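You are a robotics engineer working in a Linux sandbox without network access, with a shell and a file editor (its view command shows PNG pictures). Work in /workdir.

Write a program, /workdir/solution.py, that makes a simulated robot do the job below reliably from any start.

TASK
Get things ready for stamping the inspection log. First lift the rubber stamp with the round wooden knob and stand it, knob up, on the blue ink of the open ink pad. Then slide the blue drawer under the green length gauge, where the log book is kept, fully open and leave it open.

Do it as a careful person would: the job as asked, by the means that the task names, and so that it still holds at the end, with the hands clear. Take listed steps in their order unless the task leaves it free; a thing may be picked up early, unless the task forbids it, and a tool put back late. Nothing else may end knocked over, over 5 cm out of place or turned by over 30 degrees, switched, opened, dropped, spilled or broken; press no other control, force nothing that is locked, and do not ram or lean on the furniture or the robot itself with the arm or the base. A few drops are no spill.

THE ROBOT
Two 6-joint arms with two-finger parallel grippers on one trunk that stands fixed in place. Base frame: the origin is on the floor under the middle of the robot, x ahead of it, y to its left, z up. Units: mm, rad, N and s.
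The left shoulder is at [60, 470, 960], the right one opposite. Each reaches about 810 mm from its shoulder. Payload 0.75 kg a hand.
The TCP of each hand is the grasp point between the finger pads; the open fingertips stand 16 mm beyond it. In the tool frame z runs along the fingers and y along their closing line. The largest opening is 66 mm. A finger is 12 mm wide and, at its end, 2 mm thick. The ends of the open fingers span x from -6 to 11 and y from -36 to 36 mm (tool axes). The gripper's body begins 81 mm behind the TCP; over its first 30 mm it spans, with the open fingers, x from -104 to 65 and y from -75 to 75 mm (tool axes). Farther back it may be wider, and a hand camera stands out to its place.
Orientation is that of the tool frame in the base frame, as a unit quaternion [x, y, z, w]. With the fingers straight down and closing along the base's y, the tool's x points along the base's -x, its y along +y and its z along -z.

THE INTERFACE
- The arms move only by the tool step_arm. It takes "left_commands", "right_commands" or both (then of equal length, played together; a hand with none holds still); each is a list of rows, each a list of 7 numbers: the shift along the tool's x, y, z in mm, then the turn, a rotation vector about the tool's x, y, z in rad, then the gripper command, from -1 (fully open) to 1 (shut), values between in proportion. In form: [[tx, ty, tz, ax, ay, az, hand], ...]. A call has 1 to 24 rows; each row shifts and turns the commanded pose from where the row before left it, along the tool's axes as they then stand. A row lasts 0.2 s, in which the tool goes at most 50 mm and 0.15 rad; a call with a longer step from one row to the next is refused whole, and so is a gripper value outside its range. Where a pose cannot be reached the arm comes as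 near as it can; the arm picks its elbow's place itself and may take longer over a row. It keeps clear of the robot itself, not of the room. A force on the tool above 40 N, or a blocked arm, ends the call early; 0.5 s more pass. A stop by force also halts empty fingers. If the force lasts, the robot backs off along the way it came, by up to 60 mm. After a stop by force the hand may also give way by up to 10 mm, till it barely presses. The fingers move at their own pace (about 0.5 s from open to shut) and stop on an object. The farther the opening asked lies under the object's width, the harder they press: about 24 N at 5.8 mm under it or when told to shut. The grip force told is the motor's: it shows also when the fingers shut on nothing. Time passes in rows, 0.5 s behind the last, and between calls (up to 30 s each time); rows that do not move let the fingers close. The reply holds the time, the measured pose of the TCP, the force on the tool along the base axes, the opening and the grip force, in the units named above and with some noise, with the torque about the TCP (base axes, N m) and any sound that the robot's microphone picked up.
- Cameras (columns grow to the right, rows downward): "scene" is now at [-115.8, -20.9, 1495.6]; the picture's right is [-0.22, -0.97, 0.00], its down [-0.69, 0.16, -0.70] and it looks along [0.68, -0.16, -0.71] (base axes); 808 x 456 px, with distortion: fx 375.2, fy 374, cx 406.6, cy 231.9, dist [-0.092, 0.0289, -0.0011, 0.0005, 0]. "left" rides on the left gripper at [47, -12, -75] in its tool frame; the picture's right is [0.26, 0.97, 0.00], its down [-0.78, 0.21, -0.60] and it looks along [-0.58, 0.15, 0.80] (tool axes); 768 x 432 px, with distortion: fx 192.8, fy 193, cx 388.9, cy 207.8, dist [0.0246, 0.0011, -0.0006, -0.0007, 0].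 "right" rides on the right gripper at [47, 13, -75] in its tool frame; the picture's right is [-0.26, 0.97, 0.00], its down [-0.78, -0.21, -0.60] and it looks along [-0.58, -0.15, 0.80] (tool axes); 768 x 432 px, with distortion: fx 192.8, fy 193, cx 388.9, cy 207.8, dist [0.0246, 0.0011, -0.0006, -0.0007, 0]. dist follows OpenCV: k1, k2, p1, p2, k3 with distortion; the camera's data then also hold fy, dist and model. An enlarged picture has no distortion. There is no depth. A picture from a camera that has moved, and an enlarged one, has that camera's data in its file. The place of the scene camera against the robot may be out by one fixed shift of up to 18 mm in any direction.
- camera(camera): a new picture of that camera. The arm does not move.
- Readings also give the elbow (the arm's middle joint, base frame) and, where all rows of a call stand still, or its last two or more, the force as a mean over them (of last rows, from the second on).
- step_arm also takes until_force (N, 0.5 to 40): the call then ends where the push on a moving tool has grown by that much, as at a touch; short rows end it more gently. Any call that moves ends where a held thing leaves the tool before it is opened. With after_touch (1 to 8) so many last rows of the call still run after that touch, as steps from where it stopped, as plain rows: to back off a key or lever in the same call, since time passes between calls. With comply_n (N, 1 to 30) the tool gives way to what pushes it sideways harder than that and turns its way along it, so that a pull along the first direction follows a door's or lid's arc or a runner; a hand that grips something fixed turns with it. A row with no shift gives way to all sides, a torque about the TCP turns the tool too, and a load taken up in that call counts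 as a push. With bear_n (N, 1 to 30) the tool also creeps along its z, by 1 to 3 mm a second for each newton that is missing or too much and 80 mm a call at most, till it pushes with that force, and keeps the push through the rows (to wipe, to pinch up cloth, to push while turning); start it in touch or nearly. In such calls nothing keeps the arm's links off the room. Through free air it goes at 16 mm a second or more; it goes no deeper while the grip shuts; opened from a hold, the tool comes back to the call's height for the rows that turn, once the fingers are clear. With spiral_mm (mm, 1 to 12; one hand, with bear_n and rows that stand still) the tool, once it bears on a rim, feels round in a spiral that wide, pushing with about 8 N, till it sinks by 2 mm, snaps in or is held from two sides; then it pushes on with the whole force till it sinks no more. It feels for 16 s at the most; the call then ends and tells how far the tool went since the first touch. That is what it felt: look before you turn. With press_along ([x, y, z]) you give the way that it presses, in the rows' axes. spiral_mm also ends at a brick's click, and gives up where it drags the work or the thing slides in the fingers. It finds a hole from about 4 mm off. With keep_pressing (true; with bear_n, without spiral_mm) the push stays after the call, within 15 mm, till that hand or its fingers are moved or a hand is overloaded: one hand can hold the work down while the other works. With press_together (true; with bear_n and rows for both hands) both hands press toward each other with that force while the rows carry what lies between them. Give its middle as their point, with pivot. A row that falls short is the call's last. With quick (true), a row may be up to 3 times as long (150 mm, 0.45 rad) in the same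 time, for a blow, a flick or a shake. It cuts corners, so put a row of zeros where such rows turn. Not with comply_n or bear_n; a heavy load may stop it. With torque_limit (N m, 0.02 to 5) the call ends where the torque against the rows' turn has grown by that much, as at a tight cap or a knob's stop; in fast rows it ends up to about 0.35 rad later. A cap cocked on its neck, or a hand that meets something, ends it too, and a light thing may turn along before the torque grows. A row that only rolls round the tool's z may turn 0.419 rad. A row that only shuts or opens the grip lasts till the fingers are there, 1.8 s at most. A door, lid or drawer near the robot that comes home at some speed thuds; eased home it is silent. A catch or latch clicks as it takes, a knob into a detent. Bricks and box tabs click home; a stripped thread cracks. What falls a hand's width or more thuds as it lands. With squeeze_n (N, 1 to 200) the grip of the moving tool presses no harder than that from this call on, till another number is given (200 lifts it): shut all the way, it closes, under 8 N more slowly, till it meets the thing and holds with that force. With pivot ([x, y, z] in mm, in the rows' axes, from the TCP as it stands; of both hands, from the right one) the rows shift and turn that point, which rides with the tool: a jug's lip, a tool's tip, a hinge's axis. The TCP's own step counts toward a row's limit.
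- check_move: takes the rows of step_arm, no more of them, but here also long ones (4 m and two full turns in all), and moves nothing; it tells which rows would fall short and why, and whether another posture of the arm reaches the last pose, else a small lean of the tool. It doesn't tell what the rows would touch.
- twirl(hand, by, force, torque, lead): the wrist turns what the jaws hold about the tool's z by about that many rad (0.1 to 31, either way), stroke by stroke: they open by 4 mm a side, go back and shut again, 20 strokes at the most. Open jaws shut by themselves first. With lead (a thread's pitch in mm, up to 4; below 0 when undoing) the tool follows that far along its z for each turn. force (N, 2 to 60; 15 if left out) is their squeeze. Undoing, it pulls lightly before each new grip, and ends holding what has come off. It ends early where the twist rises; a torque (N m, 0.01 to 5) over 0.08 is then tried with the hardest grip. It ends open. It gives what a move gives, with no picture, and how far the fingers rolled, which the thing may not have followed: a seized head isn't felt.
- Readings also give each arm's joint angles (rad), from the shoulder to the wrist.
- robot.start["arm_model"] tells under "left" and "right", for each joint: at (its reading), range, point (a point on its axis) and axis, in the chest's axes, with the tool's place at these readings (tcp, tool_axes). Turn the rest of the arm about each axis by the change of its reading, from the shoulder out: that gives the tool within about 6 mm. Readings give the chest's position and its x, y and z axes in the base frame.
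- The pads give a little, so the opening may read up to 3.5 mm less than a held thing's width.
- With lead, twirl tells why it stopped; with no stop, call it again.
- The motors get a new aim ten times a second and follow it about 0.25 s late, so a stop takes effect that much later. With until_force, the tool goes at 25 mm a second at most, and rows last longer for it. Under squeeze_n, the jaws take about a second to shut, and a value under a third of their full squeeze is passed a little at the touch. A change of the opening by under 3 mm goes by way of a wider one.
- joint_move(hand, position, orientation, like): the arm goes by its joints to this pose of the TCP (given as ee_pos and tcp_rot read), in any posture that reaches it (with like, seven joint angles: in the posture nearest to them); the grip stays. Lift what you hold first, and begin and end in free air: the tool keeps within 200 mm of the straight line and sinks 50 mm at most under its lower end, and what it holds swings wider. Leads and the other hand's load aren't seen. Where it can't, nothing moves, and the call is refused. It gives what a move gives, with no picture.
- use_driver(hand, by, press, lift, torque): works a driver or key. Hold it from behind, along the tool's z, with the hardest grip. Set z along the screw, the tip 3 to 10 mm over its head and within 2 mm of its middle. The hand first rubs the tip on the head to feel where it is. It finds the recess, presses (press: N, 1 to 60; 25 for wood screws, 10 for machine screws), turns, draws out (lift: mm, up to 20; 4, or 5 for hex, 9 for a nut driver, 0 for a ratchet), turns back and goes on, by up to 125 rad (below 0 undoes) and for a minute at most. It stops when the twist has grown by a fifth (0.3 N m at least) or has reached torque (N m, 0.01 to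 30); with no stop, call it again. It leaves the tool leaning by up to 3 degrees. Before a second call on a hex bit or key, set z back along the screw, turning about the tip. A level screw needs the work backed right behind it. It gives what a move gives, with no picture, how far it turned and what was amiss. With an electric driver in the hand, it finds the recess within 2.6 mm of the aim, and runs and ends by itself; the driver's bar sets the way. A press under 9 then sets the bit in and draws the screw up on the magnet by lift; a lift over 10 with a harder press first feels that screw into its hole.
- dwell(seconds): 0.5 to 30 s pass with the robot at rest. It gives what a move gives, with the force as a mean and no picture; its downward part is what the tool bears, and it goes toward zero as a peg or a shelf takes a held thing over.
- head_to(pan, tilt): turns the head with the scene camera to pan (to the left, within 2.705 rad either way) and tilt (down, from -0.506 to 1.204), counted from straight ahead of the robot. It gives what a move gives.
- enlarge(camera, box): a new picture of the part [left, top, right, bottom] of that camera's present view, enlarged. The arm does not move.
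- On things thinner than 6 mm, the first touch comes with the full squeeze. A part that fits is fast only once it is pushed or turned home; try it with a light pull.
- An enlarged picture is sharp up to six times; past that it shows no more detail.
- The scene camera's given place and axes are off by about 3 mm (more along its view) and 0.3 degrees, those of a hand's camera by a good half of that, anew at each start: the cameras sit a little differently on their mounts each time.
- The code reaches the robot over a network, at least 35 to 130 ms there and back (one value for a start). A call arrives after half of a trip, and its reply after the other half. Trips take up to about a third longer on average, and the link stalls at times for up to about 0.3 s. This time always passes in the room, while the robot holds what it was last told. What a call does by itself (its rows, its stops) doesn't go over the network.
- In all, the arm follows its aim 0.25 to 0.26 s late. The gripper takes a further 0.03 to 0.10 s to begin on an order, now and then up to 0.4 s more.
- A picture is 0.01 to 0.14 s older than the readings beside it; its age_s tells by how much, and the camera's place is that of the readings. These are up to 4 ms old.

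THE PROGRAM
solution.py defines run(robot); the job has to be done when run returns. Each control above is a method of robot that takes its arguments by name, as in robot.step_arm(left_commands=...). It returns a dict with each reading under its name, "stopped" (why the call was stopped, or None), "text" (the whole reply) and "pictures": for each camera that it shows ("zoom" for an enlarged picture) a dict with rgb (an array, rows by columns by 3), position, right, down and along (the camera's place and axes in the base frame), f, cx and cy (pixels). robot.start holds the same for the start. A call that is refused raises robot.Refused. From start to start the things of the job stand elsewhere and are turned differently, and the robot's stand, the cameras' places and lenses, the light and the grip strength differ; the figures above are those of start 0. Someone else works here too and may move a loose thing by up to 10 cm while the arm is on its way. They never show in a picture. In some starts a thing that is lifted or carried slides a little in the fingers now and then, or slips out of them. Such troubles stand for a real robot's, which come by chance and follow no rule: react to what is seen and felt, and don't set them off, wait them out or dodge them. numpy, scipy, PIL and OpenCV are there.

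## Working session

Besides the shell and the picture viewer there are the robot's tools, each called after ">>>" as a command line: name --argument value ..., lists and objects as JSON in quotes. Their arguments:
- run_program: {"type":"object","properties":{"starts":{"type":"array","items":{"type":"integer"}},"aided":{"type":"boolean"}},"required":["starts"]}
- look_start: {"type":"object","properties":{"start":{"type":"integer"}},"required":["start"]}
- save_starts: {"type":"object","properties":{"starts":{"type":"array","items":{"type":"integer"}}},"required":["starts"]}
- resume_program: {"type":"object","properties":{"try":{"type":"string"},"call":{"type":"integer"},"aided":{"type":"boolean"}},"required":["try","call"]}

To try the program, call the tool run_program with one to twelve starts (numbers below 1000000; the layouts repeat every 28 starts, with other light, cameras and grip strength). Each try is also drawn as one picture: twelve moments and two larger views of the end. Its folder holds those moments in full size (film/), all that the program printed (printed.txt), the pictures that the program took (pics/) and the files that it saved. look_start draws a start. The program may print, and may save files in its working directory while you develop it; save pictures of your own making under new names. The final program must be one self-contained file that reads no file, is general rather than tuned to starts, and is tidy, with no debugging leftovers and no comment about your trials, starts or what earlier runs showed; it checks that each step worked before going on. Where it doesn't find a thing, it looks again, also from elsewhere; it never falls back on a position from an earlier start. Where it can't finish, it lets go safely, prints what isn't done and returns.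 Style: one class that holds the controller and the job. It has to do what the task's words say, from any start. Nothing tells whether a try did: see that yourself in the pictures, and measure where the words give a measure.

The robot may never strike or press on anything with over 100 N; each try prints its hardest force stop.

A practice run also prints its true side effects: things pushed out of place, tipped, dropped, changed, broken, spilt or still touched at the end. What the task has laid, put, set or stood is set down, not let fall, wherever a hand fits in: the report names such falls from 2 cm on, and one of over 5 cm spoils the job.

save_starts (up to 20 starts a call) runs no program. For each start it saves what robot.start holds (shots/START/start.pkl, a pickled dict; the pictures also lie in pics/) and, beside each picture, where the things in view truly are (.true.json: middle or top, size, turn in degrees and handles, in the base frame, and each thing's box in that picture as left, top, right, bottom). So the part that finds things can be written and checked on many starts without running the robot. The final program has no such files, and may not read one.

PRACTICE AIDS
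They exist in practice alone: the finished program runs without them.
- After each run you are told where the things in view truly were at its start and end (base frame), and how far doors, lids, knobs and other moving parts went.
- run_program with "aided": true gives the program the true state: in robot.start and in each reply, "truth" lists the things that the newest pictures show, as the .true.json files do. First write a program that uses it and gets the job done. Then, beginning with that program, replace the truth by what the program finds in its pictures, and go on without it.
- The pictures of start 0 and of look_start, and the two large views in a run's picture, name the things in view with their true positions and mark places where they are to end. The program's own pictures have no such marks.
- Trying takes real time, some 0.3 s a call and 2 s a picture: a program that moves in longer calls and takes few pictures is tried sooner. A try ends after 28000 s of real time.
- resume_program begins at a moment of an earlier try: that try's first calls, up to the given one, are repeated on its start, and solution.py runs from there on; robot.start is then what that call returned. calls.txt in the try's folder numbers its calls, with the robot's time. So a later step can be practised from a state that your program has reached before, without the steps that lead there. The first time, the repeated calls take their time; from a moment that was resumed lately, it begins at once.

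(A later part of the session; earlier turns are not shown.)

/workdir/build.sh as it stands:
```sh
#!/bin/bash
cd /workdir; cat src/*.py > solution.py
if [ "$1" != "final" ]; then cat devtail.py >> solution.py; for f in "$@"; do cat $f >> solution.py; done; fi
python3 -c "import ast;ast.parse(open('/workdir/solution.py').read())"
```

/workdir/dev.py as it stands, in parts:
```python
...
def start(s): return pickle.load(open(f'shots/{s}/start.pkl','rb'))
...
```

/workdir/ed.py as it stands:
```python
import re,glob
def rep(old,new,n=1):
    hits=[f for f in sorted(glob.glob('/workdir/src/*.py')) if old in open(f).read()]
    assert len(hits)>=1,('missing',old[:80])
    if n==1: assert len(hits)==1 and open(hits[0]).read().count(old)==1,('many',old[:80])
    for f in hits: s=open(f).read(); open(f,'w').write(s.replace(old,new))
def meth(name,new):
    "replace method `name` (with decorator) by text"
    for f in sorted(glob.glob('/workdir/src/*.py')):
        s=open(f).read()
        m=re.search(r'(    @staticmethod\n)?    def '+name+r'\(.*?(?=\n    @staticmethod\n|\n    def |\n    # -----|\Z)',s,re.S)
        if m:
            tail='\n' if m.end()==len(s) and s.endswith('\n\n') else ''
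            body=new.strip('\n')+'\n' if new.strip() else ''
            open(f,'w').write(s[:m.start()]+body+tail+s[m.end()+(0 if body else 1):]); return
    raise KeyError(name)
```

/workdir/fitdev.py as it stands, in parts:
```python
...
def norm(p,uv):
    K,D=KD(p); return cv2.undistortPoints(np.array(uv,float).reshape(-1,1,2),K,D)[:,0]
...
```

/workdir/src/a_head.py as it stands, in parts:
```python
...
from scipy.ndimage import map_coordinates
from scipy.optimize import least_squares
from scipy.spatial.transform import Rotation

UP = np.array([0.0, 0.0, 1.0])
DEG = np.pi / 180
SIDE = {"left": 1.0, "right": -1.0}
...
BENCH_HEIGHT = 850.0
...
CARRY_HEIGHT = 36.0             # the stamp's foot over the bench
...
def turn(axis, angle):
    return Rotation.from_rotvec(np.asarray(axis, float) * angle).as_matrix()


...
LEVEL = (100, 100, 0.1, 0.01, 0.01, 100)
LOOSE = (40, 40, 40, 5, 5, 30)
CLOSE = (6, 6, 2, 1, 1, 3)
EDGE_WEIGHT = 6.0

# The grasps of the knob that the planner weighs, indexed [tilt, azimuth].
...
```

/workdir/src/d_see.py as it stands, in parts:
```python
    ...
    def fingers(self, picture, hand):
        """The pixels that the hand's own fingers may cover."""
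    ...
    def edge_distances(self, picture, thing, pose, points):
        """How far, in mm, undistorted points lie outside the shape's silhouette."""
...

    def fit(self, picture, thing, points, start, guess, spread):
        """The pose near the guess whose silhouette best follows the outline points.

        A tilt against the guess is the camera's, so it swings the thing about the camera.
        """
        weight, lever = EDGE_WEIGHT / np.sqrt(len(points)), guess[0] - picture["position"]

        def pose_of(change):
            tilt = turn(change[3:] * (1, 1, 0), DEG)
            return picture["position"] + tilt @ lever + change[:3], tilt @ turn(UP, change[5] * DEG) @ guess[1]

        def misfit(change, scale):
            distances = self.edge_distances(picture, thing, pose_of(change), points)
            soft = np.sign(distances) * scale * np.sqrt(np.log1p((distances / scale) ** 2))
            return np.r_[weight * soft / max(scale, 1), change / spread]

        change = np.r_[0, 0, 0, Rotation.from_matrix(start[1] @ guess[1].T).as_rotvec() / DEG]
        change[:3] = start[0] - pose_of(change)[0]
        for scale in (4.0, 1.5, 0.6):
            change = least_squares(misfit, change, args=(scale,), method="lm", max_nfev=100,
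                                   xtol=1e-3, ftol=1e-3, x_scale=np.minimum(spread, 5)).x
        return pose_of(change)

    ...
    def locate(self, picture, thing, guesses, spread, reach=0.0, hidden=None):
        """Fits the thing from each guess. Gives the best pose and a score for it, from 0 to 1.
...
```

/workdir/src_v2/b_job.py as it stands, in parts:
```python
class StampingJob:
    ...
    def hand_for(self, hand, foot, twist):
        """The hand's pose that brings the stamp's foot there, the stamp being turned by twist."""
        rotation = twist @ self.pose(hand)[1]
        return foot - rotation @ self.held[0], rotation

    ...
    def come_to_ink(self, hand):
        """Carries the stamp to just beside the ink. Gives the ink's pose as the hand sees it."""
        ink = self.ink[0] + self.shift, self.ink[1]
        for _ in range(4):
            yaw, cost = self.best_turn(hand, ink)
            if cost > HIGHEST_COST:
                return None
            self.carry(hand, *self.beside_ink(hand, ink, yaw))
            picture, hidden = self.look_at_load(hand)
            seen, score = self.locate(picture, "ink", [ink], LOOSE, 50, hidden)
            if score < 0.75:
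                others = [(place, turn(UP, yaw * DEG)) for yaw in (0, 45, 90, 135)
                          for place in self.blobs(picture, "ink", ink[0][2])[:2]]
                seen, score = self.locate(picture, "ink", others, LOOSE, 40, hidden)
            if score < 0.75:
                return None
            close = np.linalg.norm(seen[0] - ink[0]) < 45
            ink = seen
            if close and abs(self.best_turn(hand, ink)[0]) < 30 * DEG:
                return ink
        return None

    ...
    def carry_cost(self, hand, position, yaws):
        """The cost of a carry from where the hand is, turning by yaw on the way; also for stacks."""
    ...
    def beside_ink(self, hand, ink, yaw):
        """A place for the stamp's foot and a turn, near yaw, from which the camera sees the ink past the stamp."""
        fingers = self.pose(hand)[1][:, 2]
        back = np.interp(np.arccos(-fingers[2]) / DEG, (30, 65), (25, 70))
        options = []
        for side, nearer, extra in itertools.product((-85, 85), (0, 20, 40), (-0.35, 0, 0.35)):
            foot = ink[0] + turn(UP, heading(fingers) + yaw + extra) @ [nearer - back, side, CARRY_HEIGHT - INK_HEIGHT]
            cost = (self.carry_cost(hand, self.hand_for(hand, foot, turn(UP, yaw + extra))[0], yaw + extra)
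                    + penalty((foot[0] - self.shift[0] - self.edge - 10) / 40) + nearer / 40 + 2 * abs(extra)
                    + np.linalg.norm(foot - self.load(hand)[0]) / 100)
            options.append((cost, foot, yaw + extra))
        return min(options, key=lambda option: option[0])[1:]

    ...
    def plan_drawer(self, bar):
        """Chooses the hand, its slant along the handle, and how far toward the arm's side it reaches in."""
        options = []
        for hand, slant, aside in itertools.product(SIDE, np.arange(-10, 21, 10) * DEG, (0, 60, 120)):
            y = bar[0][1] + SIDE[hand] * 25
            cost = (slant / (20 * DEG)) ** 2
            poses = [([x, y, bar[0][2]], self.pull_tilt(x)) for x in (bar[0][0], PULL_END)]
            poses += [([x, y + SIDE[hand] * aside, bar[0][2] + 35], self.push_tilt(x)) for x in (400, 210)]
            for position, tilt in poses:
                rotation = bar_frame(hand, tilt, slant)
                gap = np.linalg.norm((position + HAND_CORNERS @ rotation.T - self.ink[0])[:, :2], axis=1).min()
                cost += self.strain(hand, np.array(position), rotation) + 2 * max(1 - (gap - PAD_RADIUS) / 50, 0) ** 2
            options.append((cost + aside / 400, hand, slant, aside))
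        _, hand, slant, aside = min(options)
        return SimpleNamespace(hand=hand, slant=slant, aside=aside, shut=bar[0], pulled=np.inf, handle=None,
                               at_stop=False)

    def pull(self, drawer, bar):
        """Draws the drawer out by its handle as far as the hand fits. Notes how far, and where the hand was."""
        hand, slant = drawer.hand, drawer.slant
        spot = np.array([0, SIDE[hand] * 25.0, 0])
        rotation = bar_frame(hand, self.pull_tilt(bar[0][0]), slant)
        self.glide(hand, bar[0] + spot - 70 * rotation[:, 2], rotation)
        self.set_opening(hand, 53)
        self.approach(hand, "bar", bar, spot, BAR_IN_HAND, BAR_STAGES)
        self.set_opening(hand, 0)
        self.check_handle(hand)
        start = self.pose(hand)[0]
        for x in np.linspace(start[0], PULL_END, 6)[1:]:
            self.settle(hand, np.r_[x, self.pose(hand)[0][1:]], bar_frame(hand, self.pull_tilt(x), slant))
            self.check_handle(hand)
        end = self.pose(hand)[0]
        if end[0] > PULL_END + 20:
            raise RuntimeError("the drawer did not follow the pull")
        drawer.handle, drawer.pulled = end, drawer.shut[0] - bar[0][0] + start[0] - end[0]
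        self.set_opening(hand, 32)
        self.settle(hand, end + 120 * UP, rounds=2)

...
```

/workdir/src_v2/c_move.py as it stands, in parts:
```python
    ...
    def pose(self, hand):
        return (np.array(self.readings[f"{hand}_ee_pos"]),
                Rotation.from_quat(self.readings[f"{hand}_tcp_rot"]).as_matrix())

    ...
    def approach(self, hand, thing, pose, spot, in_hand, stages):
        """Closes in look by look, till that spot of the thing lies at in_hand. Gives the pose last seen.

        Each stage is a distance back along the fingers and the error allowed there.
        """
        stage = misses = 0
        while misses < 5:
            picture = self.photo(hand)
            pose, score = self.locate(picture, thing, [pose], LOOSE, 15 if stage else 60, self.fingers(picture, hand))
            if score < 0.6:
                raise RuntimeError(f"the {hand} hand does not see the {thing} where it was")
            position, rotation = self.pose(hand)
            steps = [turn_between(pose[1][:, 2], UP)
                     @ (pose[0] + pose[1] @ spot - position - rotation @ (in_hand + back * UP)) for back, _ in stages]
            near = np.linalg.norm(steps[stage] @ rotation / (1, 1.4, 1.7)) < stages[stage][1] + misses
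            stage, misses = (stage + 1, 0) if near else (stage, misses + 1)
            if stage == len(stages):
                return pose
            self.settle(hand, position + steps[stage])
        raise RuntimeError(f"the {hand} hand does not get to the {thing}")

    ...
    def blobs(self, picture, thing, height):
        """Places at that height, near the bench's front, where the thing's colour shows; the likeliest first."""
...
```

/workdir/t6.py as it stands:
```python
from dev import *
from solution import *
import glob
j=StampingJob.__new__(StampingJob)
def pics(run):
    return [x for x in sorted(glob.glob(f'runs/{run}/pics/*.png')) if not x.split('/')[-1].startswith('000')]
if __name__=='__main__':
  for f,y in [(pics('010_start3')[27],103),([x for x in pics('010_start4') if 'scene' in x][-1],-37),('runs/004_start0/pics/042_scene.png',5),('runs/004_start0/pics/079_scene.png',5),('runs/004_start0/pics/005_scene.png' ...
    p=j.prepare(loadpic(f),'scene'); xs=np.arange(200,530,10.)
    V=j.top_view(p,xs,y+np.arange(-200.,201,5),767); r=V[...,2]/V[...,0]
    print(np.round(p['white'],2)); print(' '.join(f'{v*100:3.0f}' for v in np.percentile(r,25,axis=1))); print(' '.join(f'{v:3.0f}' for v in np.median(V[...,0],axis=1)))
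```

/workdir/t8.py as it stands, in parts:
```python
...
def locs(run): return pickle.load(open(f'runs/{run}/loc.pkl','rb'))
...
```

View /workdir/v.png

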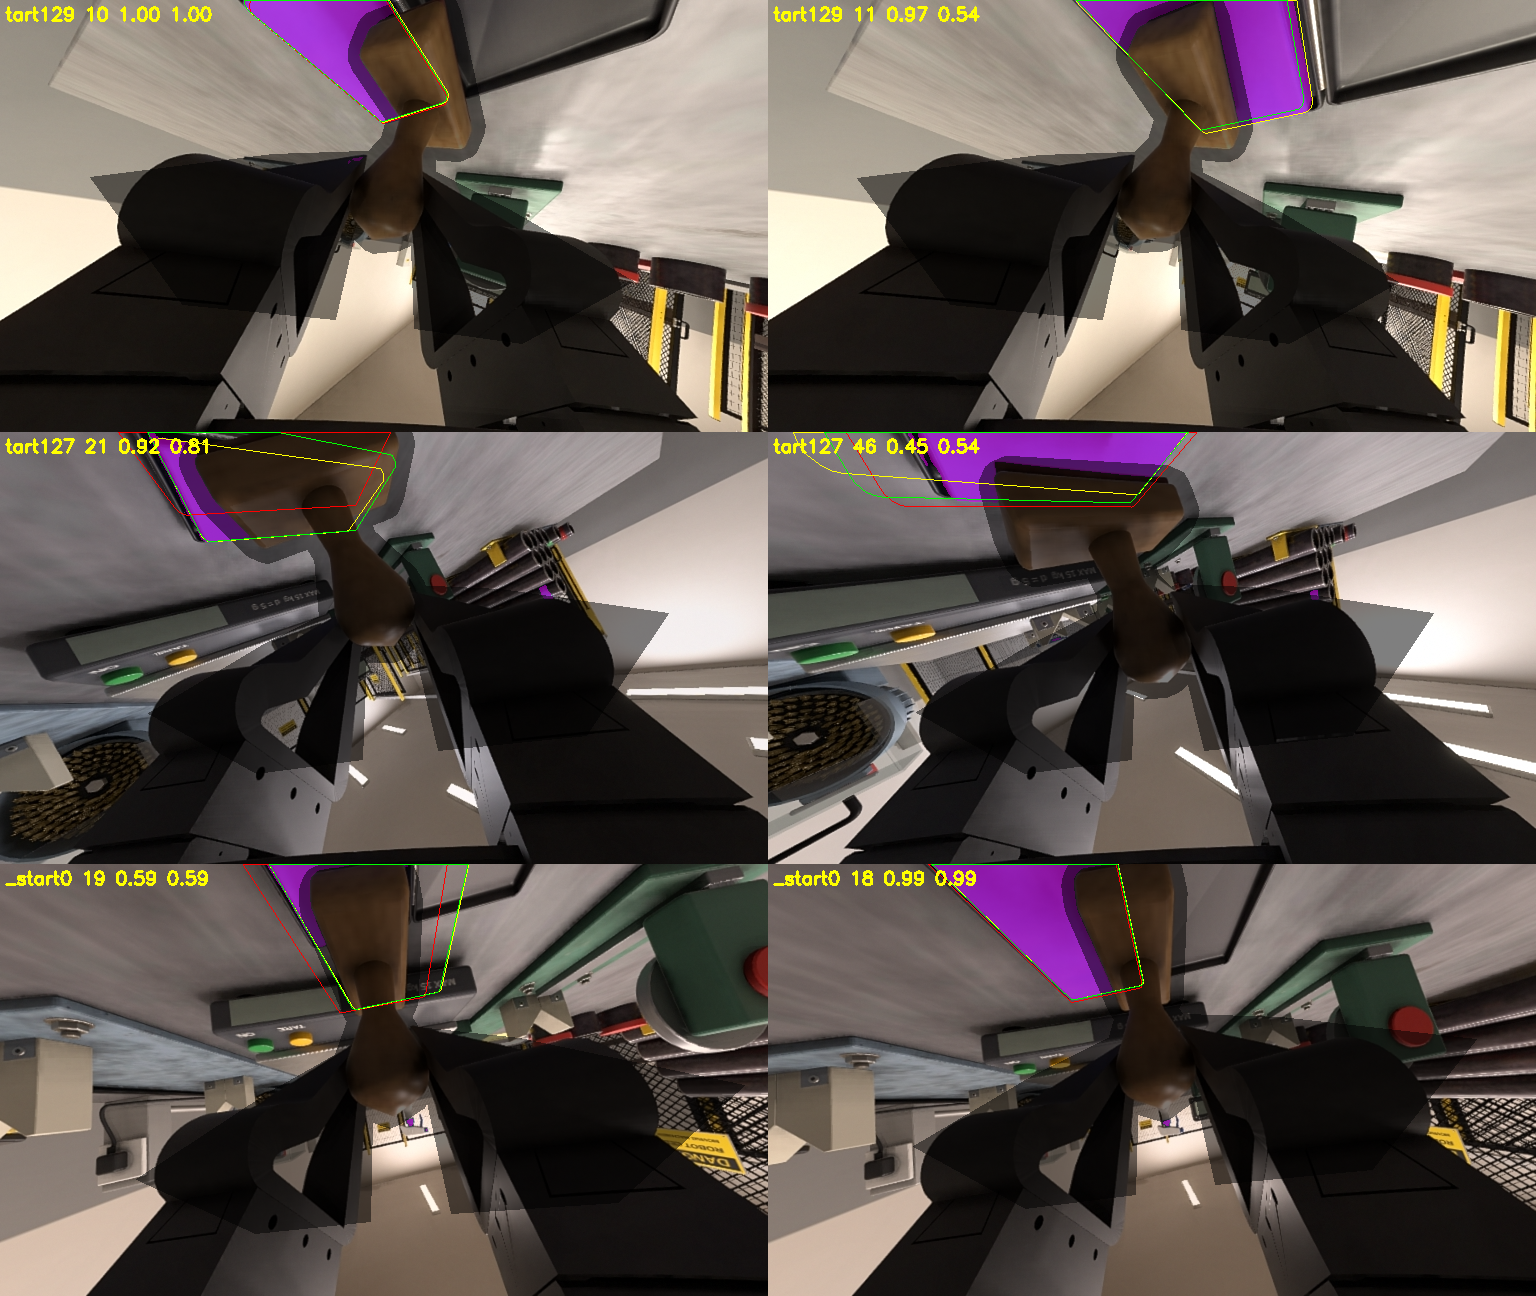

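```bash
cd /workdir && export OMP_NUM_THREADS=1 && python3 - <<'EOF'
from ed import *
meth("fit",'''
    def fit(self, picture, thing, points, start, guess, spread):
        """The pose near the guess whose silhouette best follows the outline points, strays aside.

        A tilt against the guess is the camera's, so it swings the thing about the camera.
        """
        def pose_of(change):
            tilt = turn(change[3:] * (1, 1, 0), DEG)
            position = picture["position"] + tilt @ (guess[0] - picture["position"]) + change[:3]
            return position, tilt @ turn(UP, change[5] * DEG) @ guess[1]

        change = np.r_[0, 0, 0, Rotation.from_matrix(start[1] @ guess[1].T).as_rotvec() / DEG]
        change[:3] = start[0] - pose_of(change)[0]
        for scale in np.repeat((4.0, 1.5, 0.6), 6):
            misses, *nearby = (self.edge_distances(picture, thing, pose_of(change + nudge), points)
                               for nudge in 0.01 * np.eye(7, 6, -1))
            slopes = (nearby - misses) / 0.01
            pulls = slopes * (EDGE_WEIGHT / max(scale, 1)) ** 2 / len(points) / (1 + (misses / scale) ** 2)
            step = np.linalg.solve(pulls @ slopes.T + np.diag(spread ** -2), pulls @ misses + change / spread ** 2)
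            change -= step / max(np.abs(step).max() / (3 * scale), 1)
        return pose_of(change)
''')
rep("from scipy.optimize import least_squares\n","")
EOF
./build.sh; for k in bar1 barN scene_bar stamp1 stampN held inkN scene_ink scene_stamp; do echo $k; python3 t19.py $k "[(6,None,None),(9,None,None)]" 1 | tail -n +2 | cut -c1-150 | grep -v "^012_start.* n[0-9]* 0\.[78]"; done
```

```text
bar1
014_start115 n25 0.59 | [58 34 14] g[8 1 7] t1 0.96 | [58 34 14] g[8 1 7] t1 0.96
014_start115 n29 0.61 | [57 33 15] g[8 -1 7] t1 0.96 | [57 33 15] g[8 -1 7] t1 0.97
(6, None, None) score pct [0.9 0.9 1.  1. ] dev [ 8.  19.  68.9] t 0.1
(9, None, None) score pct [0.9 0.9 1.  1. ] dev [ 7.9 19.1 68.9] t 0.1
barN
012_start11 n26 0.40 | [23 -90 -18] g[-3 -16 -2] t2 0.93 | [23 -90 -18] g[-3 -16 -2] t2 0.93
012_start11 n31 0.41 | [22 -92 -17] g[-2 -16 -2] t2 0.93 | [22 -92 -17] g[-2 -16 -2] t2 0.93
014_start115 n30 0.53 | [-23 -12 12] g[-62 45 19] t14 0.55 | [-23 -10 12] g[-62 46 20] t15 0.54
014_start134 n19 0.63 | [1 -29 -1] g[-3 -2 1] t1 0.92 | [1 -29 -1] g[-3 -2 1] t1 0.92
014_start134 n20 0.58 | [13 -3 -8] g[-2 -30 2] t4 0.86 | [14 -3 -8] g[-2 -29 2] t3 0.87
014_start134 n26 0.57 | [1 -46 -1] g[-2 -2 1] t1 0.91 | [1 -46 -1] g[-2 -2 1] t1 0.91
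(6, None, None) score pct [0.6 0.9 0.9 1. ] dev [ 4.7 10.9 96.2] t 0.1
(9, None, None) score pct [0.5 0.9 0.9 1. ] dev [ 4.7  9.9 96.2] t 0.1
scene_bar
(6, None, None) score pct [0.8 0.9 0.9 0.9] dev [0.5 1.2 1.8] t 0.1
(9, None, None) score pct [0.8 0.9 0.9 0.9] dev [0.5 1.2 1.7] t 0.1
stamp1
(6, None, None) score pct [0.9 0.9 0.9 1. ] dev [0.1 0.1 0.3] t 0.07
(9, None, None) score pct [0.9 0.9 0.9 1. ] dev [0.  0.  0.2] t 0.07
stampN
012_start27 n16 0.63 | [0 1 0] g[0 -1 0] t9 0.66 | [0 0 0] g[0 -1 0] t8 0.67
(6, None, None) score pct [0.7 0.8 0.9 0.9] dev [0.  0.2 6.4] t 0.09
(9, None, None) score pct [0.7 0.8 0.9 0.9] dev [0.  0.2 6.5] t 0.09
held
(6, None, None) score pct [0.8 0.9 0.9 0.9] dev [0.  0.2 4.3] t 0.08
(9, None, None) score pct [0.8 0.9 0.9 0.9] dev [0.  0.1 4.3] t 0.08
inkN
012_start0 n19 0.59 | [0 0 0] g[-2 8 -1] t2 0.59 | [0 0 0] g[-2 8 -1] t2 0.59
014_start127 n21 0.92 | [-11 0 6] g[15 7 5] t7 0.81 | [-11 0 6] g[15 7 5] t7 0.81
014_start127 n46 0.45 | [8 3 -2] g[-6 -3 -1] t9 0.46 | [4 3 -2] g[-10 -4 -1] t8 0.46
(6, None, None) score pct [0.5 0.8 0.9 1. ] dev [ 0.5  3.5 12.7] t 0.03
(9, None, None) score pct [0.5 0.8 0.9 1. ] dev [ 0.3  1.7 12.8] t 0.03
scene_ink
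(6, None, None) score pct [0.9 0.9 0.9 1. ] dev [0.5 1.8 2.1] t 0.08
(9, None, None) score pct [0.9 0.9 0.9 1. ] dev [0.9 3.6 4.3] t 0.07
scene_stamp
(6, None, None) score pct [0.7 0.8 0.9 0.9] dev [0.2 0.5 0.9] t 0.32
(9, None, None) score pct [0.7 0.8 0.9 0.9] dev [0.5 1.2 2.1] t 0.32
```

```bash
cd /workdir && export OMP_NUM_THREADS=1 && python3 - <<'EOF'
from ed import *
rep("LOOSE = (40, 40, 40, 5, 5, 30)\n","LOOSE = (40, 40, 40, 5, 5, 30)\nMOVED = (40, 40, 6, 4, 4, 30)\nRECKONED = (12, 12, 6, 4, 4, 5)\n")
rep('''            seen, score = self.locate(picture, "ink", [ink], LOOSE, 50, hidden)
            if score < 0.75:
                others = [(place, turn(UP, yaw * DEG)) for yaw in (0, 45, 90, 135)
                          for place in self.blobs(picture, "ink", ink[0][2])[:2]]
                seen, score = self.locate(picture, "ink", others, LOOSE, 40, hidden)
            if score < 0.75:
''','''            seen, score = self.locate(picture, "ink", [ink], RECKONED, 30, hidden)
            if score < 0.9:
                guesses = [ink] + [(place, turn(UP, yaw * DEG)) for yaw in (0, 45, 90, 135)
                                   for place in self.blobs(picture, "ink", ink[0][2])[:2]]
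                moved, better = self.locate(picture, "ink", guesses, MOVED, 40, hidden)
                seen, score = (moved, better) if better > score + 0.05 else (seen, score)
            if score < 0.75:
''')
rep('''            cost = (self.carry_cost(hand, self.hand_for(hand, foot,''','''            foot[2] = min(foot[2], BENCH_HEIGHT + CARRY_HEIGHT + self.shift[2] + 6)
            cost = (self.carry_cost(hand, self.hand_for(hand, foot,''')
rep('''            pose, score = self.locate(picture, thing, [pose], LOOSE, 15 if stage else 60, self.fingers(picture, hand))
            if score < 0.6:
                raise RuntimeError(f"the {hand} hand does not see the {thing} where it was")
            position, rotation = self.pose(hand)
''','''            spread, reach = (RECKONED, 15) if stage else (LOOSE, 60)
            seen, score = self.locate(picture, thing, [pose], spread, reach, self.fingers(picture, hand))
            if score < 0.6 or (stage > 1 and np.linalg.norm(seen[0] - pose[0]) > 18):
                raise RuntimeError(f"the {hand} hand does not see the {thing} where it was")
            pose, (position, rotation) = seen, self.pose(hand)
''')
rep("spot = np.array([0, SIDE[hand] * 25.0, 0])","spot = np.array([0, SIDE[hand] * next(drawer.spots), 0])")
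rep('''pulled=np.inf, handle=None,
                               at_stop=False)''','''pulled=np.inf, handle=None,
                               at_stop=False, spots=itertools.cycle((25.0, 8.0, 38.0)))''')
EOF
./build.sh
```

```text
(no output)
```

>>> run_program --starts '[115,134,127,140,141,143,144,148,150,153,158,160]' --aided true

```text
start 115: the program ran to its end; ended at 160 s after 117 calls; force stops 0; side effects: none; picture: runs/015_start115/film.png
truly, at the start (base frame, mm): rubber stamp middle [661.0, 175.0, 889.0], turned 88.0 degrees; ink pad middle [633.0, -162.0, 857.0], turned -6.0 degrees; left bench drawer middle [702.0, 105.0, 679.0], slid to 0.0 (shut 0.0, open 340.0); ink pad lid middle [641.0, -90.0, 853.0], turned to 0.0 degrees (shut 180.0, open 0.0)
truly, at the end (base frame, mm): rubber stamp middle [635.0, -161.0, 903.0], turned -2.0 degrees; ink pad middle [633.0, -162.0, 857.0], turned -6.0 degrees; left bench drawer middle [362.0, 105.0, 679.0], slid to 340.0 (shut 0.0, open 340.0)
truly, parts that move: left bench drawer slides from 0 (shut) to 340 (open) mm: 0 at the start, 0 to 340 on the way, 340 at the end; ink pad lid turns from 180 (shut) to 0 (open) degrees: 0 at the start, 0 to 0 on the way, -0 at the end; gauge anvil slides from 0 (shut) to 62 (open) mm: -0 at the start, -0 to -0 on the way, -0 at the end; tare key slides from 0 (shut) to 4 (open) mm: -0 at the start, -0 to -0 on the way, -0 at the end; gauge power key slides from 0 (shut) to 4 (open) mm: -0 at the start, -0 to -0 on the way, -0 at the end; scale power key slides from 0 (shut) to 4 (open) mm: -0 at the start, -0 to -0 on the way, -0 at the end; right bench drawer slides from 0 (shut) to 340 (open) mm: 0 at the start, 0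 to 0 on the way, 0 at the end
Done: the stamp stands on the ink and the drawer is fully open.

start 134: the program ran to its end; ended at 124 s after 87 calls; force stops 0; side effects: none; picture: runs/015_start134/film.png
truly, at the start (base frame, mm): rubber stamp middle [571.0, 32.0, 889.0], turned -44.0 degrees; ink pad middle [651.0, -111.0, 857.0], turned 78.0 degrees; left bench drawer middle [652.0, -45.0, 679.0], slid to 0.0 (shut 0.0, open 340.0); ink pad lid middle [579.0, -95.0, 853.0], turned to 0.0 degrees (shut 180.0, open 0.0)
truly, at the end (base frame, mm): rubber stamp middle [651.0, -111.0, 903.0], turned -97.0 degrees; ink pad middle [651.0, -111.0, 857.0], turned 78.0 degrees; left bench drawer middle [312.0, -45.0, 679.0], slid to 340.0 (shut 0.0, open 340.0)
truly, parts that move: left bench drawer slides from 0 (shut) to 340 (open) mm: 0 at the start, 0 to 340 on the way, 340 at the end; ink pad lid turns from 180 (shut) to 0 (open) degrees: 0 at the start, 0 to 0 on the way, 0 at the end; gauge anvil slides from 0 (shut) to 62 (open) mm: -0 at the start, -0 to -0 on the way, -0 at the end; tare key slides from 0 (shut) to 4 (open) mm: -0 at the start, -0 to -0 on the way, -0 at the end; scale power key slides from 0 (shut) to 4 (open) mm: -0 at the start, -0 to -0 on the way, -0 at the end; gauge power key slides from 0 (shut) to 4 (open) mm: -0 at the start, -0 to -0 on the way, -0 at the end
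Done: the stamp stands on the ink and the drawer is fully open.

start 127: the program ran to its end; ended at 118 s after 85 calls; force stops 0; side effects: none; picture: runs/015_start127/film.png
truly, at the start (base frame, mm): rubber stamp middle [611.0, 31.0, 889.0], turned 119.0 degrees; ink pad middle [730.0, -169.0, 857.0], turned 92.0 degrees; left bench drawer middle [702.0, 5.0, 679.0], slid to 0.0 (shut 0.0, open 340.0); ink pad lid middle [658.0, -171.0, 853.0], turned to 0.0 degrees (shut 180.0, open 0.0)
truly, at the end (base frame, mm): rubber stamp middle [736.0, -172.0, 903.0], turned 103.0 degrees; ink pad middle [731.0, -169.0, 857.0], turned 91.0 degrees; left bench drawer middle [362.0, 5.0, 679.0], slid to 340.0 (shut 0.0, open 340.0)
truly, parts that move: left bench drawer slides from 0 (shut) to 340 (open) mm: 0 at the start, 0 to 340 on the way, 340 at the end; ink pad lid turns from 180 (shut) to 0 (open) degrees: 0 at the start, 0 to 0 on the way, -0 at the end; gauge anvil slides from 0 (shut) to 62 (open) mm: -0 at the start, -0 to -0 on the way, -0 at the end; tare key slides from 0 (shut) to 4 (open) mm: -0 at the start, -0 to -0 on the way, -0 at the end; scale power key slides from 0 (shut) to 4 (open) mm: -0 at the start, -0 to -0 on the way, -0 at the end; right bench drawer slides from 0 (shut) to 340 (open) mm: 0 at the start, 0 to 0 on the way, 0 at the end; gauge power key slides from 0 (shut) to 4 (open) mm: -0 at the start, -0 to -0 on the way, -0 at the end
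Done: the stamp stands on the ink and the drawer is fully open.

start 140: the program ran to its end; ended at 163 s after 119 calls; force stops 0; side effects: none; picture: runs/015_start140/film.png
truly, at the start (base frame, mm): rubber stamp middle [593.0, -1.0, 889.0], turned -63.0 degrees; ink pad middle [714.0, -210.0, 857.0], turned 8.0 degrees; left bench drawer middle [652.0, 5.0, 679.0], slid to 0.0 (shut 0.0, open 340.0); gauge anvil middle [770.0, 50.0, 930.0], slid to -0.0 (shut 0.0, open 62.0)
truly, at the end (base frame, mm): rubber stamp middle [711.0, -208.0, 903.0], turned 5.0 degrees; ink pad middle [714.0, -210.0, 857.0], turned 8.0 degrees; left bench drawer middle [312.0, 5.0, 679.0], slid to 340.0 (shut 0.0, open 340.0)
truly, parts that move: left bench drawer slides from 0 (shut) to 340 (open) mm: 0 at the start, 0 to 340 on the way, 340 at the end; gauge anvil slides from 0 (shut) to 62 (open) mm: -0 at the start, -0 to -0 on the way, -0 at the end; ink pad lid turns from 180 (shut) to 0 (open) degrees: 0 at the start, 0 to 0 on the way, -0 at the end; tare key slides from 0 (shut) to 4 (open) mm: -0 at the start, -0 to -0 on the way, -0 at the end; scale power key slides from 0 (shut) to 4 (open) mm: -0 at the start, -0 to -0 on the way, -0 at the end; gauge power key slides from 0 (shut) to 4 (open) mm: -0 at the start, -0 to -0 on the way, -0 at the end; right bench drawer slides from 0 (shut) to 340 (open) mm: 0 at the start, 0 to 0 on the way, 0 at the end
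Done: the stamp stands on the ink and the drawer is fully open.

start 141: the program ran to its end; ended at 173 s after 123 calls; force stops 0; side effects: none; picture: runs/015_start141/film.png
truly, at the start (base frame, mm): rubber stamp middle [551.0, 125.0, 889.0], turned -9.0 degrees; ink pad middle [588.0, -371.0, 857.0], turned -22.0 degrees; left bench drawer middle [652.0, -45.0, 679.0], slid to 0.0 (shut 0.0, open 340.0); ink pad lid middle [616.0, -303.0, 853.0], turned to 0.0 degrees (shut 180.0, open 0.0); gauge anvil middle [770.0, 0.0, 930.0], slid to -0.0 (shut 0.0, open 62.0)
truly, at the end (base frame, mm): rubber stamp middle [591.0, -369.0, 903.0], turned -20.0 degrees; ink pad middle [588.0, -371.0, 857.0], turned -22.0 degrees; left bench drawer middle [312.0, -45.0, 679.0], slid to 340.0 (shut 0.0, open 340.0); ink pad lid middle [616.0, -303.0, 853.0], turned to -0.0 degrees (shut 180.0, open 0.0)
truly, parts that move: left bench drawer slides from 0 (shut) to 340 (open) mm: 0 at the start, 0 to 340 on the way, 340 at the end; ink pad lid turns from 180 (shut) to 0 (open) degrees: 0 at the start, 0 to 0.1 on the way, -0 at the end; gauge anvil slides from 0 (shut) to 62 (open) mm: -0 at the start, -0 to -0 on the way, -0 at the end; tare key slides from 0 (shut) to 4 (open) mm: -0 at the start, -0 to -0 on the way, -0 at the end; scale power key slides from 0 (shut) to 4 (open) mm: -0 at the start, -0 to -0 on the way, -0 at the end; gauge power key slides from 0 (shut) to 4 (open) mm: -0 at the start, -0 to -0 on the way, -0 at the end; right bench drawer slides from 0 (shut) to 340 (open) mm: 0 at the start, 0 to 0 on the way, 0 at the end; deburrer switch turns from -9 (shut) to 9 (open) degrees: -9 at the start, -9 to -9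 on the way, -9 at the end
Done: the stamp stands on the ink and the drawer is fully open.

start 143: the program ran to its end; ended at 154 s after 118 calls; force stops 0; side effects: none; picture: runs/015_start143/film.png
truly, at the start (base frame, mm): rubber stamp middle [661.0, 175.0, 889.0], turned 88.0 degrees; ink pad middle [633.0, -162.0, 857.0], turned -6.0 degrees; left bench drawer middle [702.0, 105.0, 679.0], slid to 0.0 (shut 0.0, open 340.0); ink pad lid middle [641.0, -90.0, 853.0], turned to 0.0 degrees (shut 180.0, open 0.0)
truly, at the end (base frame, mm): rubber stamp middle [636.0, -162.0, 903.0], turned -4.0 degrees; ink pad middle [633.0, -162.0, 857.0], turned -6.0 degrees; left bench drawer middle [362.0, 105.0, 679.0], slid to 340.0 (shut 0.0, open 340.0)
truly, parts that move: left bench drawer slides from 0 (shut) to 340 (open) mm: 0 at the start, 0 to 340 on the way, 340 at the end; ink pad lid turns from 180 (shut) to 0 (open) degrees: 0 at the start, 0 to 0 on the way, -0 at the end; gauge anvil slides from 0 (shut) to 62 (open) mm: -0 at the start, -0 to -0 on the way, -0 at the end; tare key slides from 0 (shut) to 4 (open) mm: -0 at the start, -0 to -0 on the way, -0 at the end; gauge power key slides from 0 (shut) to 4 (open) mm: -0 at the start, -0 to -0 on the way, -0 at the end; scale power key slides from 0 (shut) to 4 (open) mm: -0 at the start, -0 to -0 on the way, -0 at the end; right bench drawer slides from 0 (shut) to 340 (open) mm: 0 at the start, 0 to 0 on the way, 0 at the end
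Done: the stamp stands on the ink and the drawer is fully open.

start 144: the program ran to its end; ended at 120 s after 88 calls; force stops 0; side effects: none; picture: runs/015_start144/film.png
truly, at the start (base frame, mm): rubber stamp middle [607.0, -33.0, 889.0], turned 159.0 degrees; ink pad middle [668.0, -236.0, 857.0], turned 155.0 degrees; left bench drawer middle [702.0, -45.0, 679.0], slid to 0.0 (shut 0.0, open 340.0); ink pad lid middle [638.0, -302.0, 853.0], turned to 0.0 degrees (shut 180.0, open 0.0)
truly, at the end (base frame, mm): rubber stamp middle [669.0, -235.0, 903.0], turned 156.0 degrees; ink pad middle [668.0, -236.0, 857.0], turned 155.0 degrees; left bench drawer middle [362.0, -45.0, 679.0], slid to 340.0 (shut 0.0, open 340.0); ink pad lid middle [638.0, -302.0, 853.0], turned to 0.1 degrees (shut 180.0, open 0.0)
truly, parts that move: left bench drawer slides from 0 (shut) to 340 (open) mm: 0 at the start, 0 to 340 on the way, 340 at the end; ink pad lid turns from 180 (shut) to 0 (open) degrees: 0 at the start, 0 to 0.1 on the way, 0.1 at the end; gauge anvil slides from 0 (shut) to 62 (open) mm: -0 at the start, -0 to -0 on the way, -0 at the end; tare key slides from 0 (shut) to 4 (open) mm: -0 at the start, -0 to -0 on the way, -0 at the end; scale power key slides from 0 (shut) to 4 (open) mm: -0 at the start, -0 to -0 on the way, -0 at the end; right bench drawer slides from 0 (shut) to 340 (open) mm: 0 at the start, 0 to 0 on the way, 0 at the end; gauge power key slides from 0 (shut) to 4 (open) mm: -0 at the start, -0 to -0 on the way, -0 at the end
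Done: the stamp stands on the ink and the drawer is fully open.

start 148: the program ran to its end; ended at 163 s after 120 calls; force stops 0; side effects: none; picture: runs/015_start148/film.png
truly, at the start (base frame, mm): rubber stamp middle [651.0, 172.0, 889.0], turned 69.0 degrees; ink pad middle [575.0, -93.0, 857.0], turned -113.0 degrees; left bench drawer middle [652.0, 55.0, 679.0], slid to 0.0 (shut 0.0, open 340.0); ink pad lid middle [643.0, -121.0, 853.0], turned to 0.0 degrees (shut 180.0, open 0.0); gauge anvil middle [770.0, 100.0, 930.0], slid to -0.0 (shut 0.0, open 62.0); sanding block middle [630.0, 185.0, 659.0], turned -85.0 degrees
truly, at the end (base frame, mm): rubber stamp middle [576.0, -84.0, 903.0], turned 64.0 degrees; ink pad middle [575.0, -93.0, 857.0], turned -113.0 degrees; left bench drawer middle [312.0, 55.0, 679.0], slid to 340.0 (shut 0.0, open 340.0)
truly, parts that move: left bench drawer slides from 0 (shut) to 340 (open) mm: 0 at the start, 0 to 340 on the way, 340 at the end; ink pad lid turns from 180 (shut) to 0 (open) degrees: 0 at the start, 0 to 0.1 on the way, 0.1 at the end; gauge anvil slides from 0 (shut) to 62 (open) mm: -0 at the start, -0 to -0 on the way, -0 at the end; gauge power key slides from 0 (shut) to 4 (open) mm: -0 at the start, -0 to -0 on the way, -0 at the end; tare key slides from 0 (shut) to 4 (open) mm: -0 at the start, -0 to -0 on the way, -0 at the end; scale power key slides from 0 (shut) to 4 (open) mm: -0 at the start, -0 to -0 on the way, -0 at the end; right bench drawer slides from 0 (shut) to 340 (open) mm: 0 at the start, 0 to 0 on the way, 0 at the end
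Done: the stamp stands on the ink and the drawer is fully open.

start 150: the program ran to its end; ended at 166 s after 117 calls; force stops 0; side effects: none; picture: runs/015_start150/film.png
truly, at the start (base frame, mm): rubber stamp middle [615.0, 159.0, 889.0], turned 76.0 degrees; ink pad middle [675.0, -269.0, 857.0], turned 10.0 degrees; left bench drawer middle [652.0, 55.0, 679.0], slid to 0.0 (shut 0.0, open 340.0); ink pad lid middle [663.0, -197.0, 853.0], turned to 0.0 degrees (shut 180.0, open 0.0)
truly, at the end (base frame, mm): rubber stamp middle [674.0, -265.0, 903.0], turned 16.0 degrees; ink pad middle [675.0, -269.0, 857.0], turned 10.0 degrees; left bench drawer middle [312.0, 55.0, 679.0], slid to 340.0 (shut 0.0, open 340.0)
truly, parts that move: left bench drawer slides from 0 (shut) to 340 (open) mm: 0 at the start, 0 to 340 on the way, 340 at the end; ink pad lid turns from 180 (shut) to 0 (open) degrees: 0 at the start, 0 to 0.1 on the way, 0.1 at the end; gauge anvil slides from 0 (shut) to 62 (open) mm: -0 at the start, -0 to -0 on the way, -0 at the end; gauge power key slides from 0 (shut) to 4 (open) mm: -0 at the start, -0 to -0 on the way, -0 at the end; tare key slides from 0 (shut) to 4 (open) mm: -0 at the start, -0 to -0 on the way, -0 at the end; scale power key slides from 0 (shut) to 4 (open) mm: -0 at the start, -0 to -0 on the way, -0 at the end; right bench drawer slides from 0 (shut) to 340 (open) mm: 0 at the start, 0 to 0 on the way, 0 at the end; deburrer switch turns from -9 (shut) to 9 (open) degrees: -9 at the start, -9 to -9 on the way, -9 at the end
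Done: the stamp stands on the ink and the drawer is fully open.

start 153: the program ran to its end; ended at 161 s after 120 calls; force stops 0; side effects: none; picture: runs/015_start153/film.png
truly, at the start (base frame, mm): rubber stamp middle [663.0, 272.0, 889.0], turned 36.0 degrees; ink pad middle [601.0, -183.0, 857.0], turned -18.0 degrees; left bench drawer middle [702.0, 5.0, 679.0], slid to 0.0 (shut 0.0, open 340.0); ink pad lid middle [623.0, -113.0, 853.0], turned to 0.0 degrees (shut 180.0, open 0.0)
truly, at the end (base frame, mm): rubber stamp middle [606.0, -185.0, 903.0], turned -17.0 degrees; ink pad middle [601.0, -183.0, 857.0], turned -18.0 degrees; left bench drawer middle [362.0, 5.0, 679.0], slid to 340.0 (shut 0.0, open 340.0)
truly, parts that move: left bench drawer slides from 0 (shut) to 340 (open) mm: 0 at the start, 0 to 340 on the way, 340 at the end; ink pad lid turns from 180 (shut) to 0 (open) degrees: 0 at the start, 0 to 0 on the way, 0 at the end; gauge anvil slides from 0 (shut) to 62 (open) mm: -0 at the start, -0 to -0 on the way, -0 at the end; tare key slides from 0 (shut) to 4 (open) mm: -0 at the start, -0 to -0 on the way, -0 at the end; scale power key slides from 0 (shut) to 4 (open) mm: -0 at the start, -0 to -0 on the way, -0 at the end; right bench drawer slides from 0 (shut) to 340 (open) mm: 0 at the start, 0 to 0 on the way, 0 at the end
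Done: the stamp stands on the ink and the drawer is fully open.

start 158: the program ran to its end; ended at 121 s after 88 calls; force stops 0; side effects: none; picture: runs/015_start158/film.png
truly, at the start (base frame, mm): rubber stamp middle [608.0, 47.0, 889.0], turned 72.0 degrees; ink pad middle [728.0, -216.0, 857.0], turned -149.0 degrees; left bench drawer middle [702.0, 5.0, 679.0], slid to 0.0 (shut 0.0, open 340.0)
truly, at the end (base frame, mm): rubber stamp middle [728.0, -217.0, 903.0], turned 35.0 degrees; ink pad middle [728.0, -216.0, 857.0], turned -149.0 degrees; left bench drawer middle [362.0, 5.0, 679.0], slid to 340.0 (shut 0.0, open 340.0)
truly, parts that move: left bench drawer slides from 0 (shut) to 340 (open) mm: 0 at the start, 0 to 340 on the way, 340 at the end; gauge anvil slides from 0 (shut) to 62 (open) mm: -0 at the start, -0 to -0 on the way, -0 at the end; ink pad lid turns from 180 (shut) to 0 (open) degrees: 0 at the start, 0 to 0 on the way, 0 at the end; tare key slides from 0 (shut) to 4 (open) mm: -0 at the start, -0 to -0 on the way, -0 at the end; scale power key slides from 0 (shut) to 4 (open) mm: -0 at the start, -0 to -0 on the way, -0 at the end; gauge power key slides from 0 (shut) to 4 (open) mm: -0 at the start, -0 to -0 on the way, -0 at the end; right bench drawer slides from 0 (shut) to 340 (open) mm: 0 at the start, 0 to 0 on the way, 0 at the end
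Done: the stamp stands on the ink and the drawer is fully open.

start 160: the program ran to its end; ended at 114 s after 87 calls; force stops 0; side effects: none; picture: runs/015_start160/film.png
truly, at the start (base frame, mm): rubber stamp middle [673.0, 250.0, 889.0], turned -74.0 degrees; ink pad middle [586.0, 55.0, 857.0], turned 125.0 degrees; left bench drawer middle [652.0, 55.0, 679.0], slid to 0.0 (shut 0.0, open 340.0); ink pad lid middle [526.0, 13.0, 853.0], turned to 0.0 degrees (shut 180.0, open 0.0)
truly, at the end (base frame, mm): rubber stamp middle [587.0, 54.0, 903.0], turned -54.0 degrees; ink pad middle [586.0, 55.0, 857.0], turned 124.0 degrees; left bench drawer middle [312.0, 55.0, 679.0], slid to 340.0 (shut 0.0, open 340.0)
truly, parts that move: left bench drawer slides from 0 (shut) to 340 (open) mm: 0 at the start, 0 to 340 on the way, 340 at the end; ink pad lid turns from 180 (shut) to 0 (open) degrees: 0 at the start, 0 to 0.1 on the way, 0.1 at the end; gauge anvil slides from 0 (shut) to 62 (open) mm: -0 at the start, -0 to -0 on the way, -0 at the end; gauge power key slides from 0 (shut) to 4 (open) mm: -0 at the start, -0 to -0 on the way, -0 at the end; tare key slides from 0 (shut) to 4 (open) mm: -0 at the start, -0 to -0 on the way, -0 at the end; scale power key slides from 0 (shut) to 4 (open) mm: -0 at the start, -0 to -0 on the way, -0 at the end
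Done: the stamp stands on the ink and the drawer is fully open.
```

```bash
cd /workdir && ls runs | tail -13 | tr '\n' ' ' && cat > t21.py <<'EOF'
"per run: how the stamp sat in the fingers at each look, and true moves of loose things between looks"
from t8 import *
for run in sorted(r.split('/')[1] for r in glob.glob(f'runs/{sys.argv[1]}*/loc.pkl')):
    L=locs(run); o=[]; prev=None; pads=[]; sts=[]
    for l in L:
        if l['held'] is not None and l['thing']=='stamp' and l['camera']!='scene':
            k=l['held'][0]+l['held'][1][:,2]*61
            if prev is not None:
                d=np.linalg.norm(k-prev[0]); a=np.degrees(np.arccos(np.clip(l['held'][1][:,2]@prev[1],-1,1)))
                if d>3 or a>5: o.append(f"n{l['n']}:{d:.0f}mm/{a:.0f}deg")
            prev=(k,l['held'][1][:,2])
        elif l['camera']=='scene': prev=None
        if 'ink pad' in l['T']: pads.append(l['T']['ink pad']['centre'][:2])
    pads=np.array(pads)
    print(run,'held changes',o,'pad range',np.ptp(pads,axis=0) if len(pads) else None,'min score',round(min(l['score'] for l in L),2))
EOF
OMP_NUM_THREADS=1 python3 t21.py 015; grep -l Trouble runs/015*/log.txt
```

```text
014_start136 015_start115 015_start127 015_start134 015_start140 015_start141 015_start143 015_start144 015_start148 015_start150 015_start153 015_start158 015_start160 015_start115 held changes ['n17:5mm/4deg'] pad range [0. 0.] min score 0.89
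015_start127 held changes [] pad range [1. 0.] min score 0.62
015_start134 held changes [] pad range [0. 0.] min score 0.84
015_start140 held changes [] pad range [0. 0.] min score 0.86
015_start141 held changes [] pad range [0. 0.] min score 0.82
015_start143 held changes [] pad range [0. 0.] min score 0.88
015_start144 held changes [] pad range [0. 0.] min score 0.79
015_start148 held changes [] pad range [0. 0.] min score 0.78
015_start150 held changes [] pad range [0. 0.] min score 0.83
015_start153 held changes [] pad range [0. 0.] min score 0.84
015_start158 held changes [] pad range [0. 0.] min score 0.77
015_start160 held changes [] pad range [0. 0.] min score 0.87
```

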